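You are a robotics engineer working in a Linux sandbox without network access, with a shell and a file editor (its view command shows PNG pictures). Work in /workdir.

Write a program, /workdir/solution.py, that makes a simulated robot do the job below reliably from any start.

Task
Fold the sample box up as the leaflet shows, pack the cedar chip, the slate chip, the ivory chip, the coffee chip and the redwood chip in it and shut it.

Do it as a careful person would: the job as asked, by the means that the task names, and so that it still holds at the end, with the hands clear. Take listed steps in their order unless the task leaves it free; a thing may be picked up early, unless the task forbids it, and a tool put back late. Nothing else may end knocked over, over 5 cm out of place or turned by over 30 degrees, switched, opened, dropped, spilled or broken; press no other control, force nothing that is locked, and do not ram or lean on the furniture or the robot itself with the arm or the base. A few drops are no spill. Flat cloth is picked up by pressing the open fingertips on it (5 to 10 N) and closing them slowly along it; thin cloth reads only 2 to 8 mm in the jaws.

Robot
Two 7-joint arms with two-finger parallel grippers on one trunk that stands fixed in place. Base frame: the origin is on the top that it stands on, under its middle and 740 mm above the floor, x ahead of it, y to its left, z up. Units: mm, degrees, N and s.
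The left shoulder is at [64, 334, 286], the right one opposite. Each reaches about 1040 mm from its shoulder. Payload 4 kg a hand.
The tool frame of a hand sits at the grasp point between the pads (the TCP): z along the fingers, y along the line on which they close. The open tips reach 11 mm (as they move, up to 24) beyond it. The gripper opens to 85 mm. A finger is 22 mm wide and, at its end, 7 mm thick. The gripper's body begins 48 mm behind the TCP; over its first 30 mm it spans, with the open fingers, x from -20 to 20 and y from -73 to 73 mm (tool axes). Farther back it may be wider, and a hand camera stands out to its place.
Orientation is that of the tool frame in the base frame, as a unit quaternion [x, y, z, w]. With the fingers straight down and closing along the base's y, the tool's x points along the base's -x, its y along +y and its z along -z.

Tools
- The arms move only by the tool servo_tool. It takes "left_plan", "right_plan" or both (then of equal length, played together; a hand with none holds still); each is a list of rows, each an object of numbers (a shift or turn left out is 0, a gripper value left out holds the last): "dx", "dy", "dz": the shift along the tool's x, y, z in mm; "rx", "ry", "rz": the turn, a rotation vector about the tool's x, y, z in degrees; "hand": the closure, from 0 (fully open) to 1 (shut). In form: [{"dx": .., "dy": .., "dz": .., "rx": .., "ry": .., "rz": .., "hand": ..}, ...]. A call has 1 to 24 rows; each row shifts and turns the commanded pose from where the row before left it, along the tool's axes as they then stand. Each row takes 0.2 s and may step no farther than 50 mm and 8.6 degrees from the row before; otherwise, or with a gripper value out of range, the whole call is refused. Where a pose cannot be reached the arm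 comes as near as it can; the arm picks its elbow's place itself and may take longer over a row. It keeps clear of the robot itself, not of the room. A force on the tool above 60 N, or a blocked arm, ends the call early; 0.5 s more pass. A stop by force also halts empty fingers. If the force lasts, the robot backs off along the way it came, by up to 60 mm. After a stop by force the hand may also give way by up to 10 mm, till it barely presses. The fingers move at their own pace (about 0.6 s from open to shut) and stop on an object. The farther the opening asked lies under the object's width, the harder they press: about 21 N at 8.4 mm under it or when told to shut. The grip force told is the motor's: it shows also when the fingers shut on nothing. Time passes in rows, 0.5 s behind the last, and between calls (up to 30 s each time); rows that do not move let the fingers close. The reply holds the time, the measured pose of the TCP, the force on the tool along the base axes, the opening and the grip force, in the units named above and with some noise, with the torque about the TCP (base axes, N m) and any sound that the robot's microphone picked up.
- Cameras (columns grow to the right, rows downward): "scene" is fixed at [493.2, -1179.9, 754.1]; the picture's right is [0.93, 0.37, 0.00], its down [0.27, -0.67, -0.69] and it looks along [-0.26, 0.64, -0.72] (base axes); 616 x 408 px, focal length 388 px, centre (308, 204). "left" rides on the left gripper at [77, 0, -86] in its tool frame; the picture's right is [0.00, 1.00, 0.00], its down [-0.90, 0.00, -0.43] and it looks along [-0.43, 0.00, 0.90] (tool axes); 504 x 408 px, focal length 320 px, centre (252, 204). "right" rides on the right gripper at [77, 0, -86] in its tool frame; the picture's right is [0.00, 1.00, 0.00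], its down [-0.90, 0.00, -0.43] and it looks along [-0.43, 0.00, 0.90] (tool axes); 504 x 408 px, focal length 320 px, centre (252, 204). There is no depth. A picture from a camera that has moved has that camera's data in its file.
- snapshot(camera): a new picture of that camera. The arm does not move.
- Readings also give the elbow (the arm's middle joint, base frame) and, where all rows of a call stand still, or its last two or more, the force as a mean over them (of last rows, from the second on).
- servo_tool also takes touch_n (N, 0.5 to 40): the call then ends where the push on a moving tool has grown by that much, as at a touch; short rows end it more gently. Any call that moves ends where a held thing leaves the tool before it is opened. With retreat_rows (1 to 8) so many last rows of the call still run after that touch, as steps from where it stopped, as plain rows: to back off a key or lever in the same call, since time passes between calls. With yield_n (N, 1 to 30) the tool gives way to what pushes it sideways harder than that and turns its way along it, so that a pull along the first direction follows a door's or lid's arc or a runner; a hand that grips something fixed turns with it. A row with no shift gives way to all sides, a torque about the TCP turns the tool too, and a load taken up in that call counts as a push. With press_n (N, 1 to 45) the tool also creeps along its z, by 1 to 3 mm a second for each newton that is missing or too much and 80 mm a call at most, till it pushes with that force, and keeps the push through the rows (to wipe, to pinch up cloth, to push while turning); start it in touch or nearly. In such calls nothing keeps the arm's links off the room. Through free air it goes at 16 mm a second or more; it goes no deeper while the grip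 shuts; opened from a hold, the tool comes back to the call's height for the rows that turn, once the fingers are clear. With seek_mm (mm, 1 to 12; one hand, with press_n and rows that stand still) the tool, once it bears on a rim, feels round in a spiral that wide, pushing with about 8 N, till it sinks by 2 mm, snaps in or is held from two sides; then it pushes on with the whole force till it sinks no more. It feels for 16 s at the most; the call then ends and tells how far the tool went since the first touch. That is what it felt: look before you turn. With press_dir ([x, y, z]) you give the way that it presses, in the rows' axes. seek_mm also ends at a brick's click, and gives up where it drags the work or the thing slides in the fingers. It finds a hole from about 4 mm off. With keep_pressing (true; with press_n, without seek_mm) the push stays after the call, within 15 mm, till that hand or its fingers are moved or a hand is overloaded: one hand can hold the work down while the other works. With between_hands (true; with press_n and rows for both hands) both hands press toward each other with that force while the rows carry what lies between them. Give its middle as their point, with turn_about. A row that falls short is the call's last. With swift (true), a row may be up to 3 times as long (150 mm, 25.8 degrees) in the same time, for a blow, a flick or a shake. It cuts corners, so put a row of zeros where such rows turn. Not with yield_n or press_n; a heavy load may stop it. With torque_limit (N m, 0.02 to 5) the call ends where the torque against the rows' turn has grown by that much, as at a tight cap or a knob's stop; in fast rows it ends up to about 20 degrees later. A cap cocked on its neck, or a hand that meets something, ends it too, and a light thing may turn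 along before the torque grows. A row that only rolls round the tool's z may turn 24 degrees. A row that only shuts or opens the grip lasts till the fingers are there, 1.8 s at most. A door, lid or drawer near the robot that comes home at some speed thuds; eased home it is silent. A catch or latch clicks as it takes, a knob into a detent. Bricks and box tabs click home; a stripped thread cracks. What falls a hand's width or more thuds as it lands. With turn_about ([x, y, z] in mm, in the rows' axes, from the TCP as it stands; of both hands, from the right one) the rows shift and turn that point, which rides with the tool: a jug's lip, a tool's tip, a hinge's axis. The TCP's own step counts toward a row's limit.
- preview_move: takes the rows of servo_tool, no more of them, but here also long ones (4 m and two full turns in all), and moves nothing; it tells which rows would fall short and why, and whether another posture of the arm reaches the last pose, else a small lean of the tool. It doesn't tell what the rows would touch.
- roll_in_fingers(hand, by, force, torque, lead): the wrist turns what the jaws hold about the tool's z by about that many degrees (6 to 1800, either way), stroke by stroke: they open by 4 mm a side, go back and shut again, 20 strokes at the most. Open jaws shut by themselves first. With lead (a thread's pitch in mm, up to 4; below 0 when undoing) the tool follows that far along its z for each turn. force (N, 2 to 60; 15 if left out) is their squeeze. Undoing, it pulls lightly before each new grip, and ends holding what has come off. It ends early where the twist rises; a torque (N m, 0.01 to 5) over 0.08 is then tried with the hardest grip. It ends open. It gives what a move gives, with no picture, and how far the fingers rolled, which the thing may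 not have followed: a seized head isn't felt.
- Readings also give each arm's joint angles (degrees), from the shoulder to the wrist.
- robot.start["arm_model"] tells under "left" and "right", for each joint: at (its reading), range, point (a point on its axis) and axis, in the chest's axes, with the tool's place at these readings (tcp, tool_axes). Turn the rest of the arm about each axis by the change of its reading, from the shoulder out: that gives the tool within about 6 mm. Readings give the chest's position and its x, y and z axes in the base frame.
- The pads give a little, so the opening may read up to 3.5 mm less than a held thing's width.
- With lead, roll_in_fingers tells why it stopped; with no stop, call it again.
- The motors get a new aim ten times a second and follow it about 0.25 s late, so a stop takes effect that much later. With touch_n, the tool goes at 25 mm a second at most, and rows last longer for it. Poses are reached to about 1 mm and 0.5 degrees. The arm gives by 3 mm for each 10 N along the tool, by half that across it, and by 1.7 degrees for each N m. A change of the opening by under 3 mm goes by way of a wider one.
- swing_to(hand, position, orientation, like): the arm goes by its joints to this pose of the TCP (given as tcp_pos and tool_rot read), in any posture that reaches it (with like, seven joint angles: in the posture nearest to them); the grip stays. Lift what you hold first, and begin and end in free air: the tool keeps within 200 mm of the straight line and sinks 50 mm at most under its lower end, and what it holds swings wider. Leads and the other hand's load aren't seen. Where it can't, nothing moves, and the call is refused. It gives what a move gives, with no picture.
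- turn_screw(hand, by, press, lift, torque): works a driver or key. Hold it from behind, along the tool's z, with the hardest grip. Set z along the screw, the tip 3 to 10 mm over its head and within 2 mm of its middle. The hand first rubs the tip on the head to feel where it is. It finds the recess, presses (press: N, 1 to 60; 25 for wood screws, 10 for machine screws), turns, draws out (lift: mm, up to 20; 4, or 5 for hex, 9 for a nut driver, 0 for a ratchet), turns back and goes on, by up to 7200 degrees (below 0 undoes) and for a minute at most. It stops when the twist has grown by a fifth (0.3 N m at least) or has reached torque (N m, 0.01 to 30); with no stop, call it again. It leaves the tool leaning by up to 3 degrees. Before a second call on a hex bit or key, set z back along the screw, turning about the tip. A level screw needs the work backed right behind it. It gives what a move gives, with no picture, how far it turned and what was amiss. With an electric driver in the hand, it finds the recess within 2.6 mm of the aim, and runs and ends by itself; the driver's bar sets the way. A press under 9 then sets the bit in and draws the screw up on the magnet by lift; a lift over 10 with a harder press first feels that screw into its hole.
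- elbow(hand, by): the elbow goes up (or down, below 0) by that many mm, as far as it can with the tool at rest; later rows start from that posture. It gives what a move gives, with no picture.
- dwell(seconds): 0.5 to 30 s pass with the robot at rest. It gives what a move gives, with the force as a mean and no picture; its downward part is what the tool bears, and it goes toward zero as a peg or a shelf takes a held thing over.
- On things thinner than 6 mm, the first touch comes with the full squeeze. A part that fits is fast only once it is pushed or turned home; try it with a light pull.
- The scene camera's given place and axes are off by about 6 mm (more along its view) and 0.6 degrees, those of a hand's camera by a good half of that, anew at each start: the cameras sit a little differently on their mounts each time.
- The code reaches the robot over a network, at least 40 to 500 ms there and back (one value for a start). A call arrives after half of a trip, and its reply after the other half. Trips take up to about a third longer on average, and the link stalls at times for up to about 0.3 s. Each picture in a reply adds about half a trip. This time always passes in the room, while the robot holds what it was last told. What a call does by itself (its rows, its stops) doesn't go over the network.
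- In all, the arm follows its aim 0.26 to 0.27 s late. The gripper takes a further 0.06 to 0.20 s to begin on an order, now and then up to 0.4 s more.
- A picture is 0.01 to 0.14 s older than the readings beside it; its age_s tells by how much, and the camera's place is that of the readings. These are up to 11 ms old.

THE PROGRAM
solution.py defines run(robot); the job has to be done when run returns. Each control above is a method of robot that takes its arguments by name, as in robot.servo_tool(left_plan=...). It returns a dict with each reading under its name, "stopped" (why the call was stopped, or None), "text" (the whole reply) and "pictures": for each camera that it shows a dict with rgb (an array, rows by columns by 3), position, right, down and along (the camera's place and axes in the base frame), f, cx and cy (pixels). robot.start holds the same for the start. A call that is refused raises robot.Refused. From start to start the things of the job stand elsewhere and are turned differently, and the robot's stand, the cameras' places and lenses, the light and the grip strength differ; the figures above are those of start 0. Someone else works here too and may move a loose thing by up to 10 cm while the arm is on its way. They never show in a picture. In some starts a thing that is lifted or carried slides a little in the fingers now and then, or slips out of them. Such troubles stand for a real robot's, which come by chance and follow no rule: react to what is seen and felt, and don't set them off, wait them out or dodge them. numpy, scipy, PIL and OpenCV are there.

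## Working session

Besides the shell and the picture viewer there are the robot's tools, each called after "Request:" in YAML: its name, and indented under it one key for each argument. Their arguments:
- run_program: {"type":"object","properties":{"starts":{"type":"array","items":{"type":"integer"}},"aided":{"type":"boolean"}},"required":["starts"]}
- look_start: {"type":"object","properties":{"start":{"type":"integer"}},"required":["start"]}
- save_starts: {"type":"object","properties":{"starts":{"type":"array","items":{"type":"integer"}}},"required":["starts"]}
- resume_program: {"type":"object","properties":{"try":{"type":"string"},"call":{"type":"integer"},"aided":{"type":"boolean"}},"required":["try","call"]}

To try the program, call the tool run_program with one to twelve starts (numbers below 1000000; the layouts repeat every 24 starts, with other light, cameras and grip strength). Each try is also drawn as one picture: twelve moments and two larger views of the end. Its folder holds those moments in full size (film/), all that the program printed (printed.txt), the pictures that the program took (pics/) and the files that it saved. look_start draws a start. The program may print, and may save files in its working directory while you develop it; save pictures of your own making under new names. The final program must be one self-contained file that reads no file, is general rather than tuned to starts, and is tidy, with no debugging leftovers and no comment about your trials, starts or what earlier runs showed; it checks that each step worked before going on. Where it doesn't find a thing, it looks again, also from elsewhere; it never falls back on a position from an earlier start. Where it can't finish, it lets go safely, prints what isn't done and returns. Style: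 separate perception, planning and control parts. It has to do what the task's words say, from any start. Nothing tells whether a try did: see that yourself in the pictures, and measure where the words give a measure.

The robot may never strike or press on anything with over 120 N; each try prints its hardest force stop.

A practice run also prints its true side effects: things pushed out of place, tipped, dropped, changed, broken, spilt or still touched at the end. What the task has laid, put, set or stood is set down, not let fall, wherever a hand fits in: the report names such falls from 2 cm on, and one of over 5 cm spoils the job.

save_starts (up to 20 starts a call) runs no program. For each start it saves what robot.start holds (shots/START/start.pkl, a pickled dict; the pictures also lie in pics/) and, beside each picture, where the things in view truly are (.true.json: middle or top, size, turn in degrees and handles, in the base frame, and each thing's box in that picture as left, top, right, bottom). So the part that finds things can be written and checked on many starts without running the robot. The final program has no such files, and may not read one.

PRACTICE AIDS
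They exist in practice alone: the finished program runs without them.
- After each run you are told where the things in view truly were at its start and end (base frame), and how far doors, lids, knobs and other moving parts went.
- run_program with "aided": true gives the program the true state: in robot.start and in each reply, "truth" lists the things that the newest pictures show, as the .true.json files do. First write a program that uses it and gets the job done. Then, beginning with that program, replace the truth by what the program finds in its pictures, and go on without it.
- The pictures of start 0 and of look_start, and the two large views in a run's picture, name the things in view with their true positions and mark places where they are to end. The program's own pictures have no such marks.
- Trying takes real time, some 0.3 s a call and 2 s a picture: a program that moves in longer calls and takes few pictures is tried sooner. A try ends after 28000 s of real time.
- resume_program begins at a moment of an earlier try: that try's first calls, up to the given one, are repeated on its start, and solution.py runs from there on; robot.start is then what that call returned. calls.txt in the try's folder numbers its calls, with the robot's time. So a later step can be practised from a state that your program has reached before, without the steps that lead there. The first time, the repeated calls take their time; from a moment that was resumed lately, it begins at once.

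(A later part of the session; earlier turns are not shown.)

```bash
cd /workdir && ls && wc -l src/* dev/*.py && cat mk.sh && cat dev/aid.py
```

```text
dev
lg.sh
mk.sh
pics
runs
shots
solution.py
src
start0
   247 src/a_geom.py
   559 src/b_see.py
   615 src/c_plan.py
   408 src/c_steps.py
   157 src/d_ctl.py
   693 src/e_job.py
   100 dev/aid.py
    66 dev/base.py
    17 dev/cands.py
    14 dev/chipmoves.py
    30 dev/e1.py
    19 dev/e2.py
    35 dev/e3.py
    39 dev/e4.py
    36 dev/e5.py
    12 dev/e6.py
     8 dev/e7.py
    16 dev/evalsee.py
    38 dev/f1.py
    15 dev/f2.py
    17 dev/f3.py
    55 dev/fake.py
    19 dev/first.py
   588 dev/g0.py
    28 dev/g1.py
     4 dev/g2.py
     6 dev/g3.py
    26 dev/j1.py
     7 dev/j2.py
    34 dev/lib.py
    20 dev/m1.py
     7 dev/m2.py
     8 dev/off.py
    13 dev/p0.py
    21 dev/p1.py
    21 dev/p2.py
    14 dev/p3.py
    19 dev/p4.py
     6 dev/p5.py
    15 dev/p6.py
     9 dev/p7.py
    11 dev/pp.py
     9 dev/pv.py
    14 dev/q1.py
    12 dev/q2.py
    10 dev/q3.py
    13 dev/q4.py
     9 dev/q5.py
    14 dev/rooms.py
    11 dev/see.py
    11 dev/sheet.py
    11 dev/show.py
    20 dev/survey.py
     5 dev/t1.py
    13 dev/t2.py
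    12 dev/view.py
  4236 total
#!/bin/bash
cd /workdir; cat src/a_geom.py src/b_see.py src/c_plan.py src/c_steps.py src/d_ctl.py src/e_job.py $(for f in "$@"; do echo dev/$f.py; done) > solution.py; python -c "import ast;ast.parse(open('solution.py').read())"

import pickle,time,traceback,os,sys,glob,builtins
LOG=open('log.txt','w'); say=builtins.print
def print(*a,**k): say(*a,file=LOG,flush=True)
np.set_printoptions(precision=1,suppress=True,linewidth=250)
AB=lambda n:''.join(w[0] for w in n.split()) if n!='lid' else 'lid'
class Dev(Job):
    CHEAT=False
    def __init__(s,robot):
        super().__init__(robot); s.T={}; s.fresh=set(); note=s.hands.note; s.n=-1; s.k=0; s.maxf={h:0 for h in HANDS}; s.grip=0; s.t0=time.process_time()
        def n2(rep):
            s.n+=1
            for t in rep.get('truth',[]) or []: s.T[t['name']]=t; s.fresh.add(t['name'])
            if rep.get('stopped') and 'was asked' not in rep['stopped']: print(f'  [{s.n}] STOP',rep['stopped'][:110],[rep[h+'_joint angles'] for h in HANDS])
            for l in rep['text'].splitlines():
                if s.n and ('heard' in l or 'short' in l or 'reach' in l) and not l.endswith('can: row 1'): print(f'  [{s.n}] TEXT',l[-120:],*([] if 'heard' in l else [rep[h+'_joint angles'] for h in HANDS]))
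            for h in HANDS:
                if h+'_force' in rep: s.maxf[h]=max(s.maxf[h],np.linalg.norm(rep[h+'_force']))
            s.grip=max(s.grip,*[rep.get(h+'_gripper_force',0) for h in HANDS]); return note(rep)
        s.hands.note=n2; n2(robot.start)
        for name in 'raise_side turn_ear tilt square roll crimp flatten crease_lid tuck close_lid slide pack_one set_aside'.split(): setattr(s,name,s.traced(name,getattr(s,name)))
    def traced(s,name,f):
        def g(*a):
            s.save(); s.grip=0; s.maxf={h:0 for h in HANDS}
            d=[x if isinstance(x,str) else (x.hand[0],x.variant.astype(int).tolist()) if isinstance(x,Share) else x if isinstance(x,tuple) else x.centre if isinstance(x,Chip) else x[-1] if name=='slide' else '' for x in a]
            print(f'[{s.n}] {name}',*d,flush=True); r=f(*a); print(f'    -> F {s.maxf["left"]:.0f} {s.maxf["right"]:.0f} G{s.grip:.0f} |',s.angles(),flush=True); return r
        return g
    def true_angles(s): return {p:abs(s.T['sample box '+p]['now'])*np.sign(s.T['sample box '+p]['now']) for p in NET if 'sample box '+p in s.T and 'now' in s.T['sample box '+p]}
    def angles(s): return ' '.join(f'{AB(p)}{a:.0f}' for p,a in s.true_angles().items() if abs(a)>2)
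    def save(s):
        r=s.planner.room; b=s.box
        pickle.dump(dict(box=(b.origin,b.yaw,b.angles),chips=[(c.centre,c.yaw) for c in s.planner.chips],mounts=s.mounts,T=s.T,aim=s.hands.aim,extra=s.extra()),open(f'state{s.n}.pkl','wb'))
    def extra(s): return [(c.centre,c.yaw) for c in s.packed]
    def view(s,camera,picture=None):
        picture=picture or s.hands.picture(camera); v=super().view(camera,picture); v.picture=picture; return v
    def packv(s,views): return [(v.camera,{k:(cv2.imencode('.png',x)[1] if k=='rgb' else x) for k,x in v.picture.items()},v.body) for v in views]
    def do(s):
        for f in s.stages().values(): f()
        s.back_off()
    def calibrated(s,views,spare):
        pickle.dump(dict(views=s.packv(views),T=s.T,box=(s.box.origin,s.box.yaw),leaflet=(s.leaflet.origin,bearing(s.leaflet.axes[:,0]))),open('survey.pkl','wb'))
        r=super().calibrated(views,spare); print('calibrated',r,[round(float(agreement(s.box,[v],least=60)),2) for v in views]); return r
    def overlook(s,scenes):
        r=super().overlook(scenes); print(f'[{s.n}] overlook',len(scenes),r[1],s.box.origin[:2],s.leaflet.origin[:2],'%.0f'%bearing(s.leaflet.axes[:,0]),r[0].yaw,r[0].reaches); return r
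    def map_table(s,views,scenes):
        super().map_table(views,scenes); print('leaflet',s.leaflet.origin[:2],'%.0f'%bearing(s.leaflet.axes[:,0])); t=s.T.get('sample box'); P=s.planner
        pickle.dump(dict(room=(P.room.field,P.room.flat_field,P.room.table.yaw,P.room.table.reaches),colours=s.table_colours,leaflet=(s.leaflet.origin,bearing(s.leaflet.axes[:,0]))),open('room.pkl','wb'))
        if t: print('survey',len(views),(s.box.origin-t['centre'])[:2],'%.1f'%wrap(s.box.yaw-t['yaw']),P.room.table.yaw,P.room.table.reaches,s.chip_err(P.chips))
    def chip_err(s,chips):
        TC=[v['centre'] for n,v in s.T.items() if 'chip' in n]
        return [round(min(np.linalg.norm(c.centre-x) for x in TC)) for c in chips] if TC else ''
    def seek_chips(s,views,near=None):
        n=s.n; v=super().seek_chips(views,near)
        if near is not None or s.n>n:
            print(f'  [{n}-{s.n}] seek',near,len(v),'missing',s.missing(),s.chip_err(s.planner.chips)); pickle.dump(dict(views=s.packv(v),T=s.T,mounts=s.mounts,box=(s.box.origin,s.box.yaw,s.box.angles)),open(f'seek{s.n}.pkl','wb'))
        return v
    def count_as_packed(s,chip):
        super().count_as_packed(chip); print(f'  [{s.n}] packed',s.packed[-1].centre,'%.0f'%wrap(s.packed[-1].yaw),s.chip_err([chip]))
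    def locate(s,views,creases=()):
        b=s.box; s.k+=1; t=s.T.get('sample box'); fresh=s.fresh; s.fresh=set()
        pickle.dump(dict(views=s.packv(views),box=(b.origin,b.yaw,b.angles,b.rests_on),creases=creases,T=s.T,fresh=fresh,mounts=s.mounts,n=s.n),open(f'loc{s.n:04d}.pkl','wb'))
        ok=super().locate(views,creases); e=s.box.origin-b.origin
        if not ok: print(f'  [{s.n}] SEE unsure',[v.camera for v in views]); return ok
        if np.linalg.norm(e)>8 or abs(wrap(s.box.yaw-b.yaw))>3: print(f'  [{s.n}] box shifted',e[:2],'%.0f'%wrap(s.box.yaw-b.yaw))
        if t and b.rests_on=='base' and 'sample box' in fresh:
            A={c:a for c,a in s.true_angles().items() if 'sample box '+c in fresh}; e=(s.box.origin-t['centre'])[:2]; y=wrap(s.box.yaw-t['yaw'])
            ea={AB(c):(round(s.box.angles[c]),round(A[c])) for c in A if abs(s.box.angles[c]-A[c])>(6 if c in creases else 14) and (c in creases or s.box.angles[c])}
            if np.linalg.norm(e)>4 or abs(y)>1.5 or ea: print(f'  [{s.n}] SEE err',e,'%.1f'%y,ea)
            if s.CHEAT and (np.linalg.norm(e)>8 or abs(y)>3 or any(abs(s.box.angles[c]-A[c])>15 for c in creases if c in A)):
                print('  CHEATED'); s.box=Box(t['centre'],t['yaw'],s.box.angles|{c:A[c] for c in creases if c in A})
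        return ok
class Shim:
    def __init__(s,robot,start): s.r=robot; s.start=start
    def __getattr__(s,k): return getattr(s.r,k)
def resume(robot,name,n,state=None):
    d='/workdir/runs/'+name; k=int(name.split('start')[1])%24; st=pickle.load(open(f'/workdir/shots/{k}/start.pkl','rb'))
    J=Dev(Shim(robot,st)); J.hands.note(robot.start); J.n=n; J.hands.aim={h:J.hands.pose(h) for h in HANDS}
    R=pickle.load(open(d+'/room.pkl','rb')); pickle.dump(R,open('room.pkl','wb')); r=J.planner.room; r.field,r.flat_field=R['room'][:2]; r.table=Table(*R['room'][2:]); J.table_colours=R['colours']; J.leaflet=Leaflet(R['leaflet'][0][:2],R['leaflet'][1])
    m=state or max(x for x in (int(f.split('state')[-1][:-4]) for f in glob.glob(d+'/state*.pkl')) if x<=n); S=pickle.load(open(f'{d}/state{m}.pkl','rb'))
    J.box=Box(*S['box']); J.planner.chips=[Chip(*c) for c in S['chips']]; J.mounts.update(S['mounts']); J.T=S['T']|J.T if False else dict(S['T'])
    J.packed=[Chip(*c) for c in S['extra']]
    if m==n: J.hands.aim={h:opened(J.hands.pose(h),S['aim'][h][2]) for h in HANDS}
    return J
def share(J,step,i,hand,variant):
    part=step.parts[i]; sh=Share(hand,part,0); sh.variant=np.array(variant,float); return sh
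def guarded(J,f):
    try: f(); say('DONE')
    except Exception: print(f'[{J.n}] FAIL',traceback.format_exc()[-700:]); say('FAIL',traceback.format_exc().splitlines()[-1][:200])
    say('calls',J.n,'cpu %.0f'%(time.process_time()-J.t0),J.angles())
def run(robot):
    J=Dev(robot); guarded(J,J.do)
def verbose(J,h,chunk=3,n=30,pic=True):
    H=J.hands; go=H.go
    def g(hand,poses,step=45.,**o):
        if hand!=h or o: return go(hand,poses,step,**o)
        for i in range(0,len(poses),chunk):
            go(hand,poses[i:i+chunk],step)
            if pic: J.view(h)
            print(f'   [{J.n}]',J.box.local(H.pose(h)[0]+H.pose(h)[1][:,2]*tip_reach(H.width(h))),'w%.1f'%H.width(h),H.force(h)@J.box.axes,J.angles()[:n])
    H.go=g
```

```bash
cd /workdir && cat src/e_job.py
```

```text
# ======================================================================================
# The job
# ======================================================================================

CHIP_COUNT, SQUEEZE = 5, 25.0
CLEAR_BOX, CLEAR_CHIP = 0.66, 0.65
WALL_SPRUNG = 27.0  # the angle to which a creased end wall springs back when nothing lies on it
LID_DOWN = 38.0  # from this angle on, the lid covers the sides by which the box is slid


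class Moved(Trouble):
    """A thing is not where the plan had it."""


class Worker:
    """Keeps track of the box, the chips and the room, and brings the hands and the box where a step needs them."""

    def __init__(self, robot):
        self.planner = Planner(robot.start)
        self.hands = Hands(robot, self.planner)
        self.mounts = {camera: np.zeros(6) for camera in MOUNT_PLAY}
        self.box = self.leaflet = self.laden = self.lost_at = None
        self.table_colours, self.card_colours = {}, {}
        self.packed, self.doubted, self.dropped = [], [], False

    # ---- looking ---------------------------------------------------------------------

    def view(self, camera, picture=None):
        picture = picture or self.hands.picture(camera)
        parts = [part for hand, arm in self.planner.arms.items()
                 for part in (self.hands.body(hand), arm.column())]
        return View(camera, picture, tuple(map(np.concatenate, zip(*parts))), self.mounts)

    def view_of(self, target, way, distance, hands=HANDS):
        """A hand camera's picture of the target, taken about along `way`; None if no hand gets there."""
        choices = [(cost + 0.02 * np.linalg.norm(pose[0] - self.hands.aim[hand][0]), hand, pose) for hand in hands
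                   for cost, pose in self.planner.lookouts(hand, target, way, distance, OPEN, self.plates())[:3]]
        for _, hand, pose in sorted(choices, key=lambda choice: choice[0]):
            try:
                self.travel(hand, pose)
                return self.view(hand)
            except Trouble as trouble:
                print("Looking from elsewhere:", trouble)
        return None

    def survey(self):
        """Finds the blank, the room and the chips, and how the cameras sit on their mounts."""
        scenes = [self.view("scene", self.hands.robot.start["pictures"]["scene"])]
        for attempt in range(3):
            table, sure = self.overlook(scenes)
            if not sure:
                for hand in HANDS:
                    self.travel(hand, self.planner.arms[hand].drawn_in(self.hands.aim[hand]))
                scenes.append(self.view("scene"))
                table, _ = self.overlook(scenes)
            self.planner.room = Room(self.planner.feet, self.leaflet, table)
            views = self.tour()
            if self.calibrated(views, attempt):
                return self.map_table(views, scenes + views[-1:])
            scenes = views[-1:]
        raise Trouble("the flat blank is not found")

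    def overlook(self, scenes):
        """Finds the blank and the leaflet in the scene camera's pictures; gives the table and whether all was clear."""
        self.box, share = find_blank(scenes)
        colours = [table_colour(scenes, self.box)] * len(scenes)
        table = find_table(scenes, colours, self.box, self.planner.feet)
        self.leaflet, clearness = find_leaflet(scenes, colours[0], table, self.box.origin)
        return find_table(scenes, colours, self.box, self.planner.feet, self.leaflet), share > 0.8 and clearness > 0.6

    def tour(self):
        """Pictures of the blank by all the cameras, and of the table round it."""
        views = [self.view_of(self.box.point(spot), 0.4 * heading(azimuth) - UP, 430, [hand]) for hand in HANDS
                 for spot, azimuth in (((0, -40, 0), 0), ((0, 170, 0), 120), ((0, 40, 0), 240))]
        spots = self.planner.survey_spots(self.box, [self.box.point([0, 200, 0]), self.box.origin], 235)
        views += [self.view_of(spot, -UP, 470) for spot in spots]
        return [view for view in views if view] + [self.view("scene")]

    def calibrated(self, views, spare):
        """Fits the blank and the cameras' mounts; False if more than `spare` pictures show it elsewhere."""
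        self.box, _ = fit_blank(self.box, views)
        shares = [share for share in (agreement(self.box, [view], least=60) for view in views) if share > 0]
        return len(shares) > spare and sorted(shares)[spare] > 0.5

    def map_table(self, views, scenes):
        planner = self.planner
        for camera in MOUNT_PLAY:
            own = [view for view in views if view.camera == camera] or views
            self.table_colours[camera], self.card_colours[camera] = table_colour(own, self.box), card_colour(own, self.box)
        self.leaflet, _ = find_leaflet(scenes, self.table_colours["scene"], planner.room.table, self.box.origin)
        table = find_table(views, self.tables_in(views), self.box, planner.feet, self.leaflet)
        planner.room = Room(planner.feet, self.leaflet, table)
        views = views[-1:] + self.survey_chips(views[:-1])
        clutter = find_clutter(views, self.tables_in(views), table, self.plates() + [chip.block for chip in planner.chips])
        planner.room = Room(planner.feet, self.leaflet, table, clutter)

    def tables_in(self, views):
        return [self.table_colours[view.camera] for view in views]

    def missing(self):
        return CHIP_COUNT - len(self.packed) - len(self.planner.chips)

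    def outlooks(self, middle):
        """Targets, directions and distances for pictures round a point, and then of all the table."""
        near = [(middle + reach * heading(azimuth), 0.25 * heading(azimuth + 90) - UP, 400)
                for reach, azimuth in ((0, 0), (60, 180), *((140, azimuth) for azimuth in (45, 225, 135, 315)))]
        return near + [(spot, -UP, 450) for spot in self.planner.survey_spots(self.box, [middle], 170)]

    def note_chips(self, known, found):
        """Takes the clearest finds, other than the known and the packed chips, for those that are missing."""
        chips, packed = list(known), [self.box.point(chip.centre) for chip in self.packed]
        for clearness, chip in sorted(found, key=lambda entry: -entry[0]):
            places = packed + [listed.centre for listed in chips]
            if clearness > CLEAR_CHIP and all(np.linalg.norm((chip.centre - place)[:2]) > 38 for place in places):
                chips.append(chip)
        self.planner.chips = chips[:CHIP_COUNT - len(packed)]

    def survey_chips(self, views):
        """Finds the chips on the table, with more pictures till they all show; gives the pictures."""
        def find():
            self.note_chips([], chips_on_table(views, self.tables_in(views), self.planner.room.table, self.leaflet))

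        find()
        for outlook in self.outlooks(np.mean([chip.centre for chip in self.planner.chips] or [self.box.origin], 0)):
            if self.missing() and (view := self.view_of(*outlook)):
                views = views + [view]
                find()
        return views

    def seek_chips(self, near):
        """Looks for the missing chips on the table and on the card, beginning round a point."""
        views, packed = [], placed_blocks(self.box, [chip.block for chip in self.packed])
        for outlook in self.outlooks(near):
            if self.missing() and (view := self.view_of(*outlook)):
                views = views[-2:] + [view]
                found = chips_on_table([view.past(self.box) for view in views], self.tables_in(views),
                                       self.planner.room.table, self.leaflet)
                found += chips_on_card(views, [self.card_colours[view.camera] for view in views], self.box, packed)
                self.note_chips(self.planner.chips, found)

    def locate(self, views, creases=()):
        """Fits the box to the pictures; False if they do not bear the fit out."""
        box, share = track_box(self.box, views, creases)
        if share >= CLEAR_BOX:
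            self.box = box
        return share >= CLEAR_BOX

    def glance(self, *hands, creases=()):
        return self.locate([self.view(camera) for camera in ("scene", *hands)], creases)

    def inspect(self, *creases):
        """Takes a good look at the box, and at how far the named creases stand."""
        target, way, views = self.box.point([0, 20, 0]), -UP, []
        if creases:
            target = np.mean([middle for middle, _, _ in self.box.plates(creases)], 0)
            slant = -0.9 if creases[0] == "lid flap" else 0.0 if "lid" in creases[-1] else 0.4
            way = slant * unit((self.box.origin - target) * [1, 1, 0]) - UP
        for distance, swing in ((340, 0 * UP), (450, 0.4 * heading(0)), (450, 0.4 * heading(120)), (520, 0.4 * heading(240))):
            views += [view for view in [self.view_of(target, way + swing, distance)] if view]
            if self.locate(views + [self.view("scene")], creases):
                return
        raise Trouble("the box is not to be seen")

    def keep_track(self, hand):
        if not self.glance(hand):
            self.inspect()

    def expect(self, angles):
        self.box = self.box.folded(angles)

    # ---- getting there ---------------------------------------------------------------

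    def plates(self):
        """The box's panels and the chips in it, as blocks."""
        return self.box.plates() + placed_blocks(self.box, [chip.block for chip in self.packed])

    def travel(self, hand, goal):
        """Takes a hand through free air to a pose, with the other hand out of its way."""
        laden = self.laden == hand
        goal = opened(goal, SQUEEZE) if laden else goal

        def route(body):
            return self.planner.route(hand, self.hands.aim[hand], goal, self.plates(), body, 50.0 * laden)

        self.hands.settle(hand)
        self.check_load()
        path = None
        if body_gap(*self.planner.body(hand, [goal]), self.hands.body(other(hand))) > 10:
            with contextlib.suppress(Trouble):
                path = route(self.hands.body(other(hand)))
        if not path:
            self.make_way(other(hand), route(None))
            path = route(self.hands.body(other(hand)))
        self.hands.cruise(hand, path, laden)
        self.check_load()

    def check_load(self):
        if self.laden and not self.hands.holds(self.laden):
            raise Trouble("the chip has left the fingers")

    def make_way(self, hand, poses, plates=()):
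        """Moves an idle hand off if it is near the other one's poses, or near the plates."""
        planner, spheres = self.planner, self.hands.body(hand)
        poses = poses[::len(poses) // 20 + 1] + poses[-1:]
        if body_gap(*spheres, planner.body(other(hand), poses)) >= 40 and block_gap(*spheres, plates) >= 25:
            return
        self.hands.settle(hand)
        now, busy = self.hands.aim[hand], planner.body(other(hand), poses + [self.hands.aim[other(hand)]])
        for goal in planner.waiting_poses(hand, now, [*self.plates(), *plates], busy)[:12:3]:
            try:
                path = planner.route(hand, now, goal, self.plates(), self.hands.body(other(hand)))
            except Trouble:
                continue
            return self.hands.cruise(hand, path)
        raise Trouble(f"the {hand} hand cannot get out of the way")

    def stand_by(self, shares, poses=(), plates=()):
        """Brings the hands to where their shares begin, and makes sure that the box is still where it was."""
        planned = self.box

        def line_up():
            if len(shares) == 1:
                self.make_way(other(shares[0].hand), [*shares[0].poses(planned), *poses], plates=plates)
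            for share in shares[::-1]:
                self.travel(share.hand, share.poses(planned)[0])
            for share in shares[1:]:
                if np.linalg.norm(self.hands.aim[share.hand][0] - share.poses(planned)[0][0]) > 10:
                    self.travel(share.hand, share.poses(planned)[0])

        line_up()
        seen = self.glance(shares[0].hand)
        if not seen:
            self.inspect()
        if np.linalg.norm(self.box.origin - planned.origin) > 15 or abs(wrap(self.box.yaw - planned.yaw)) > 5:
            raise Moved("the box has moved")
        if not seen:
            line_up()

    def arrange(self, steps, line_up=True):
        """Slides the box till one of the steps can be done, and brings the hands there; gives its key and shares."""
        for tries_left in reversed(range(9)):
            try:
                self.recover_chips()
                options = {key: self.planner.assign(step, self.box) for key, step in steps.items()}
                key = min(options, key=lambda key: options[key][0])
                cost, shares = options[key]
                fussy = cost > GOOD_ENOUGH and tries_left > 1
                if (fussy or not shares) and self.box.angles["lid"] < LID_DOWN and self.improve(steps.values(), cost):
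                    continue
                if not shares:
                    raise Trouble("there is no place on the table for this step")
                if line_up:
                    self.stand_by(shares, plates=placed_blocks(self.box, steps[key].plates))
                return key, shares
            except Moved as moved:
                print("Planning anew:", moved)
        raise Trouble("the box could not be brought into place")

    def improve(self, steps, cost):
        """Slides the box to a place where a step costs clearly less, or sets a chip aside that is in the way of that."""
        cost, legs = best_slide(self.planner, self.box, steps, cost - 5)
        if cost > BEARABLE and self.planner.chips and self.box.angles["lid flap"] < 70:
            with self.planner.only([]):
                _, free = best_slide(self.planner, self.box, steps, cost - 20)
            if free is not None:
                way = [self.box] + [self.box.moved(*place) for _, places in free for place in places]
                self.clear(np.concatenate([state.card_points() for state in way]))
                return True
        for grip, places in legs or ():
            self.slide(grip, places)
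        return legs is not None

    def slide(self, grip, places):
        hand, hands = grip.hand, self.hands
        states = [self.box.moved(*place) for place in places]
        poses = [grip.poses(state)[-1] for state in states]
        self.stand_by([grip], poses, [plate for state in states[::3] for plate in state.plates()])
        over, closing = grip.path(self.box)
        if grip.part.panel:
            self.take_side(hand, over + closing)
            hands.go(hand, poses[1:] + poses[-1:], 22, holding=True)
            self.box = states[-1]
            self.leave_side(grip, grip.part.panel)
        else:
            hands.go(hand, over + closing)
            hands.press(hand, 10, 6)
            hands.go(hand, [shifted(hands.aim[hand], place.origin - states[0].origin) for place in states[1:]], 10)
< truncated lines 290-374 >
..., grip, poses):
        """Picks a chip up for a way through the poses, and puts it back if that fails."""
        ways = self.planner.picks(hand, chip, self.plates()) if chip in self.planner.chips else {}
        if grip not in ways:
            raise Moved("the chip cannot be taken that way any more")
        path = chip_path(chip, grip, ways[grip][1])
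        self.make_way(other(hand), path + poses)
        self.travel(hand, path[0])
        seen, clearness = fit_chip([self.view(hand)], chip)
        self.planner.chips.remove(chip)
        self.lost_at = chip.centre
        if clearness < CLEAR_CHIP:
            if all(np.linalg.norm(chip.centre - place) > 6 for place in self.doubted):
                self.doubted.append(chip.centre)
                raise Moved("the chip is not to be seen where it was")
            seen = chip
        path = chip_path(seen, grip, ways[grip][1])
        self.pick(hand, path, CHIP[int(grip[2])])
        self.laden = hand
        try:
            self.hands.go(hand, [opened(pose, SQUEEZE) for pose in path[-2::-1]], 25, holding=True)
            yield
            self.lost_at = None
        except Trouble:
            if self.hands.holds(hand):
                self.put(hand, path)
            else:
                self.laden, self.dropped, self.lost_at = None, True, self.hands.aim[hand][0] * [1, 1, 0]
            raise

    def pick(self, hand, path, span):
        hands = self.hands
        hands.go(hand, [shifted(path[-1], 35 * unit(path[0][0] - path[-1][0]))])
        if hands.go(hand, path[-1:], 10, touch_n=8.0):
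            raise Trouble("a finger came down on something beside the chip")
        hands.go(hand, [opened(path[-1], SQUEEZE)] * 5)
        if abs(hands.width(hand) - span + 1.5) > 4:
            raise Trouble("the fingers did not get the chip")

    def put(self, hand, poses):
        """Carries the chip over its place, lowers it till it touches, and lets go."""
        hands, (over, near, down) = self.hands, (opened(pose, SQUEEZE) for pose in poses)
        self.travel(hand, over)
        if not hands.go(hand, [near], 20, holding=True, touch_n=6.0):
            hands.go(hand, [lifted(down, -22)], 4, holding=True, touch_n=3.0)
        if not hands.holds(hand) or hands.aim[hand][0][2] > down[0][2] + 14:
            hands.arrive(hand, [over], 25)
            raise Trouble("the chip did not get down to its place")
        down = opened(hands.aim[hand], poses[-1][2])
        hands.arrive(hand, [down] * 4 + [lifted(down, 25), poses[0]], 25)
        self.laden = None


class Job(Worker):
    """The leaflet's steps, the packing and the shutting, each checked and repeated if need be."""

    def stages(self):
        return {"finding the things": self.survey, "folding up the sides": self.fold_sides,
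                "rolling the front wall": self.fold_front, "folding the back and the lid": self.fold_back,
                "packing the chips": self.pack, "shutting the box": self.shut}

    def fold_sides(self):
        self.crease(SIDES, raising_side, self.raise_side, 72)

    def fold_front(self):
        self.crease(("left front ear", "right front ear"), turning_ear, self.turn_ear, 72)
        self.crease(("front wall",), tilting, self.tilt, 10)
        self.crease(SIDES, squaring, self.square, None)
        self.crease(("inner wall",), lambda shape, _: rolling(shape), self.roll, None)

    def fold_back(self):
        self.crease(("left back ear", "right back ear"), turning_ear, self.turn_ear, 72)
        self.crease(("back wall",), tilting, self.tilt, 15)
        self.crease((*WINGS, "lid flap"), crimping, self.crimp, 36)
        self.crease(("lid flap",), lambda shape, _: flattening(shape), self.flatten, 86)

    def shut(self):
        self.crease(("lid",), lambda shape, _: creasing_lid(shape), self.crease_lid, 8)
        self.crease(("lid",), lambda shape, _: tucking(shape), self.tuck, LID_DOWN)
        self.crease(("lid",), lambda shape, _: closing_lid(shape), self.close_lid, None)

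    def crease(self, panels, plan, action, least):
        """Works on the panels till each is folded by at least so much, or, without `least`, till each was worked on."""
        waiting, failures = list(panels), 0
        while waiting := [panel for panel in waiting if least is None or self.box.angles[panel] < least]:
            steps = {panel: plan(self.box.moved(0, 0, 0), panel) for panel in waiting}
            for part in (part for step in steps.values() for part in step.parts):
                part.costs = part.costs + 5 * failures * self.planner.rng.normal(size=len(part.costs))
            panel = waiting[0]
            try:
                panel, shares = self.arrange(steps)
                action(panel, *shares)
                if least is not None and self.box.angles[panel] < least:
                    raise Trouble(f"it stands at {self.box.angles[panel]:.0f} degrees")
                waiting.remove(panel)
            except Trouble as trouble:
                failures += 1
                if failures > 3 + 2 * len(panels):
                    raise Trouble(f"the {panel} is not folded: {trouble}")
                print(f"Trying the {panel} again:", trouble)
                self.back_off()
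                self.inspect(*limb(panel))

    def hold(self, holder, worker, force):
        over, down = holder.path(self.box)
        self.hands.go(holder.hand, over + down, 20)
        self.hands.press(holder.hand, force, keep_pressing=True)
        self.glance(worker.hand)

    def raise_side(self, side, worker, holder):
        hand, hands = worker.hand, self.hands
        self.hold(holder, worker, 24)
        if self.box.angles[side] < 12:
            over, beside, *_ = worker.path(self.box)
            hands.arrive(hand, over + beside, 20)
            self.lift_edge(hand, side, stylus(self.box, side, *worker.variant, True))
            self.expect({side: 20})
            if not self.glance(hand, holder.hand, creases=[side]) or self.box.angles[side] < 12:
                raise Trouble("the finger slipped off the edge")
        over, _, folding, away = worker.path(self.box)
        hands.arrive(hand, over + folding[:1], 20)
        hands.go(hand, folding, 6)
        hands.dwell(10)
        hands.arrive(hand, away, 15)
        hands.lift(holder.hand)
        self.expect({side: 86} | dict.fromkeys(family(side)[1:], -18))
        self.inspect(*family(side))

    def lift_edge(self, hand, side, pose, push=16.0):
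        """Feels for the table, pushes against the card's edge till the pads bite, and lifts it."""
        hands, outward, height = self.hands, self.box.crease(side)[1], -2.0
        for _ in range(4):
            hands.go(hand, [pose(WALL + 5, height)], 4)
            if hands.force(hand)[2] > 4:
                break
            height -= 3
        else:
            raise Trouble("the finger found no table beside the edge")
        depth = 0.4 * push
        for _ in range(7):
            height += np.clip((hands.force(hand)[2] - 6) / 2.6, -2, 2)
            hands.go(hand, [pose(WALL - depth, height)], 4)
            missing = push - hands.force(hand) @ outward + 0.4 * max(hands.force(hand)[2], 0)
            if missing < 1:
                break
            depth += min(1.2 * missing, 6)
        height = min(height + max(hands.force(hand)[2], 0) / 2.6, 0)
        hands.go(hand, [pose(WALL * cosd(a) - depth - min(a / 8, 2), WALL * sind(a) + height) for a in (0, 15, 30, 45)], 3)
        hands.arrive(hand, [pose(WALL + 10, 24), pose(WALL + 10, 70)], 12)

    def turn_ear(self, ear, worker, holder):
        self.hold(holder, worker, 18)
        over, folding, away = worker.path(self.box)
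        self.hands.go(worker.hand, over + folding, 15)
        self.hands.dwell(8)
        self.hands.arrive(worker.hand, away, 20)
        self.hands.lift(holder.hand)
        self.expect({ear: 88})
        self.inspect(ear)

    def tilt(self, wall, worker):
        over, closing, rocking = worker.path(self.box)
        self.take_side(worker.hand, over + closing)
        self.hands.go(worker.hand, rocking, 8, holding=True)
        self.hands.dwell(6)
        self.hands.go(worker.hand, rocking[::-1] + closing[-1:], 8, holding=True)
        self.leave_side(worker, SIDES[int(worker.variant[0] > 0)])
        self.expect({wall: WALL_SPRUNG})
        self.inspect(wall)

    def square(self, side, worker):
        self.take_side(worker.hand, worker.poses(self.box))
        self.leave_side(worker, side)

    def roll(self, _, worker, holder):
        hand, hands = worker.hand, self.hands
        self.hold(holder, worker, 24)
        over, raising, rolling_in, rocking, away, onto = worker.path(self.box)
        hands.go(hand, over + raising[:-2], 9)
        rolling_in = raising[-2:] + rolling_in
        for first in range(0, len(rolling_in), 3):
            hands.go(hand, rolling_in[first:first + 3], 10)
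            if hands.force(hand)[2] > 25:
                raise Trouble("the inner wall does not go down")
        self.rock_shut(hand, rocking)
        home = self.press_tabs(hand, 22, 28)
        hands.arrive(hand, away, 20)
        if not home:
            hands.go(hand, onto, 15)
            home = self.press_tabs(hand, 15, 22)
            hands.lift(hand)
        hands.lift(holder.hand)
        if not home:
            raise Trouble("the tabs did not click home")
        upright = dict.fromkeys((*SIDES, "left front ear", "right front ear", "front wall"), 90)
        self.expect(upright | {"wall top": 81, "inner wall": 99})
        self.keep_track(hand)

    def rock_shut(self, hand, rocking):
        """Rocks the squeezing fingers, which lets the tabs creep along the base, till the wall is double."""
        raised = 0.0
        for _ in range(12):
            if self.hands.width(hand) > 11:
                self.hands.go(hand, [lifted(pose, raised) for pose in rocking])
                raised = np.clip(raised + self.hands.force(hand)[2] / 4, -3, 6)
        if not 7.5 < self.hands.width(hand) < 13:
            raise Trouble("the inner wall does not come up to the front wall")

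    def press_tabs(self, hand, *forces):
        """Presses harder and harder till both tabs have been heard to click; False if they have not."""
        for force in forces:
            if self.hands.clicks < 2:
                self.hands.press(hand, force, 12)
        return self.hands.clicks >= 2

    def crimp(self, panel, worker):
        over, closing, folding, away = worker.path(self.box)
        self.hands.go(worker.hand, over + closing, 12)
        if not 1 < self.hands.width(worker.hand) < 14:
            raise Trouble("the fingers missed the edge")
        self.hands.go(worker.hand, folding, 15)
        self.hands.dwell(5)
        self.hands.arrive(worker.hand, away, 15)
        self.expect({panel: 55})
        self.inspect(panel)

    def flatten(self, flap, worker, holder):
        self.box = self.box.folded({}, "back wall")
        try:
            self.hold(holder, worker, 18)
            over, folding, away = worker.path(self.box)
            self.hands.go(worker.hand, over + folding, 8)
            self.hands.dwell(10)
            self.hands.arrive(worker.hand, away, 15)
            self.hands.resync(holder.hand)
            self.hands.arrive(holder.hand, holder.poses(self.box)[::-1], 12)
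        finally:
            self.box = self.box.folded({}, "base")
        self.expect({flap: 96})
        self.inspect(flap)

    def pack(self):
        failures = 0
        while len(self.packed) < CHIP_COUNT:
            try:
                self.recover_chips()
                if self.planner.chips:
                    self.pack_one()
                elif self.missing():
                    self.lost_at = self.box.point([0, LID_Y, 0]) if self.lost_at is None else self.lost_at
                    raise Trouble("it is not to be found")
            except Trouble as trouble:
                failures += 1
                if failures > 10:
                    raise Trouble(f"only {len(self.packed)} chips are in the box: {trouble}")
                print("Trying a chip again:", trouble)
                self.back_off()
                self.inspect()

    def pack_one(self):
        shape = self.box.moved(0, 0, 0)
        picks = {(chip, hand): self.planner.picks(hand, chip, []) for chip in self.planner.chips for hand in HANDS}
        for slot in free_slots(self.packed):
            steps = {key: packing(shape, slot, self.packed, *key, ways) for key, ways in picks.items() if ways}
            if any(len(step.parts[0].costs) for step in steps.values()):
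                break
        else:
            return self.clear(self.box.card_points())
        (chip, hand), (share,) = self.arrange(steps, line_up=False)
        with self.carrying(hand, chip, tuple(share.variant[:3]), share.poses(self.box)):
            self.stand_by([share])
            self.put(hand, share.poses(self.box))
        seen, clearness = fit_chip([self.view(hand)], slot_place(self.box, slot), twist=0.0)
        self.count_as_packed(seen if clearness > CLEAR_CHIP else slot_place(self.box, slot))

    def crease_lid(self, lid, worker, stop):
        before, there = stop.path(self.box)
        self.hands.go(stop.hand, before + there, 15)
        over, folding, away = worker.path(self.box)
        self.hands.go(worker.hand, over + folding, 12)
        self.hands.dwell(10)
        self.hands.arrive(worker.hand, away, 15)
        self.hands.arrive(stop.hand, there[:1] + before)
        self.expect({"back wall": 52, lid: 19})
        self.inspect("back wall", lid)

    def tuck(self, lid, *shares):
        self.glance(*HANDS)
        over, rising, down, away = zip(*(share.path(self.box) for share in shares))
        for stretch, step in ((over, 20), (rising, 15), (down, 10), (away, 12)):
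            self.hands.move({share.hand: poses for share, poses in zip(shares, stretch)}, step)
        self.expect({"back wall": 89, lid: 68, "left lid wing": 87, "right lid wing": 87})
        self.inspect("back wall", lid)

    def close_lid(self, lid, worker):
        hand, hands = worker.hand, self.hands
        over, entering, leaving, home, away = worker.path(self.box)
        hands.go(hand, over + entering, 6)
        hands.arrive(hand, leaving, 15)
        hands.go(hand, home[:1], 15)
        if hands.go(hand, home[1:], 5, touch_n=14.0) and hands.aim[hand][0][2] > home[1][0][2] - 4:
            raise Trouble("the flap does not go in")
        hands.dwell(15)
        hands.arrive(hand, [lifted(hands.aim[hand], 15), away[-1]], 15)
        self.expect({"back wall": 90, lid: 90})
        self.inspect(lid)
        if self.box.angles[lid] < 86:
            raise Trouble("the lid does not stay down")


def run(robot):
    job = Job(robot)
    stages = job.stages()
    try:
        for name in list(stages):
            stages[name]()
            del stages[name]
    except Exception as trouble:
        print(f"Not done: {', '.join(stages)} ({trouble!r}).")
    job.back_off()
```

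```bash
cd /workdir && sed -n 285,378p src/e_job.py
```

```text
            self.leave_side(grip, grip.part.panel)
        else:
            hands.go(hand, over + closing)
            hands.press(hand, 10, 6)
            hands.go(hand, [shifted(hands.aim[hand], place.origin - states[0].origin) for place in states[1:]], 10)
            hands.lift(hand, 120)
            self.box = states[-1]
        self.keep_track(hand)

    def take_side(self, hand, poses):
        self.hands.go(hand, poses + poses[-1:] * 2, 18)
        if not 1 < self.hands.width(hand) < 7:
            raise Trouble("the fingers missed the side")

    def leave_side(self, share, side):
        self.expect({side: 89})
        over, closing, *_ = share.path(self.box)
        self.hands.arrive(share.hand, closing[-1:] * 4 + closing[:1] * 3 + over, 22)

    def back_off(self):
        """Lets go of whatever the fingers hold and draws both hands clear."""
        hands = self.hands
        for hand in HANDS:
            try:
                hands.resync(hand)
                if self.laden == hand and hands.holds(hand):
                    hands.go(hand, [lifted(hands.aim[hand], 15 - hands.aim[hand][0][2])], 5, touch_n=3.0)
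                    self.lost_at = hands.aim[hand][0] * [1, 1, 0]
                pose = hands.aim[hand]
                if pose[0][2] < 200:
                    pose = opened(pose, min(hands.width(hand) + 16, OPEN) if hands.width(hand) > 1 else 0.0)
                    away = shifted(pose, -45 * pose[1][:, 2])
                    hands.arrive(hand, [pose] * 3 + [away, lifted(away, max(150 - away[0][2], 20))], 15)
            except (Trouble, hands.robot.Refused) as trouble:
                print("While backing off:", trouble)
        self.laden = None

    # ---- the chips -------------------------------------------------------------------

    def recover_chips(self):
        """Looks for a chip that was dropped or moved, also under the lid, and takes it off the card if it lies there."""
        if self.lost_at is None:
            return
        near, self.lost_at = self.lost_at, None
        in_box, lid_up = self.box.local(near), self.box.angles["back wall"] > 5
        if lid_up:
            self.inspect("back wall")
        self.seek_chips(near)
        if self.missing() and lid_up:
            for grip, places in uncovering(self.planner, self.box, near):
                self.slide(grip, places)
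            self.seek_chips(near)
        if self.missing() and self.dropped and covers("base", in_box[:2], 15):
            print("A chip that fell over the box shows nowhere else; it is taken to lie among the others.")
            self.packed.append(Chip(in_box + UP * (CARD + CHIP[2] / 2), 0))
        self.dropped = False
        for chip in [chip for chip in self.planner.chips if chip.centre[2] > CHIP[2] / 2 + 1]:
            self.take_off_card(chip)

    def take_off_card(self, chip):
        try:
            self.set_aside(chip, self.box.card_points())
        except Trouble as trouble:
            print("A chip was not taken off the card:", trouble)
            self.back_off()
            if chip in self.planner.chips and covers("base", self.box.local(chip.centre)[:2]):
                self.planner.chips.remove(chip)
                self.count_as_packed(chip)
        self.inspect("back wall")

    def count_as_packed(self, chip):
        self.packed.append(Chip(self.box.local(chip.centre), chip.yaw - self.box.yaw))

    def clear(self, busy):
        """Sets aside the chips that lie near the `busy` points, or else the nearest one."""
        near = KDTree(busy)
        chips = sorted(self.planner.chips, key=lambda chip: near.query(chip.centre)[0])
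        for chip in chips[:max(sum(near.query(chip.centre)[0] < 55 for chip in chips), 1)]:
            self.set_aside(chip, busy)

    def set_aside(self, chip, busy):
        hand, grip, there, turned = self.planner.store(chip, self.plates(), busy)
        with self.carrying(hand, chip, grip, chip_path(there, grip, turned)):
            if chip.ground[2, 2] < cosd(3):
                self.expect({"back wall": max(self.box.angles["back wall"], WALL_SPRUNG)})
            self.put(hand, chip_path(there, grip, turned))
        self.planner.chips.append(fit_chip([self.view(hand)], there)[0])

    @contextlib.contextmanager
    def carrying(self, hand, chip, grip, poses):
        """Picks a chip up for a way through the poses, and puts it back if that fails."""
        ways = self.planner.picks(hand, chip, self.plates()) if chip in self.planner.chips else {}
        if grip not in ways:
            raise Moved("the chip cannot be taken that way any more")
```

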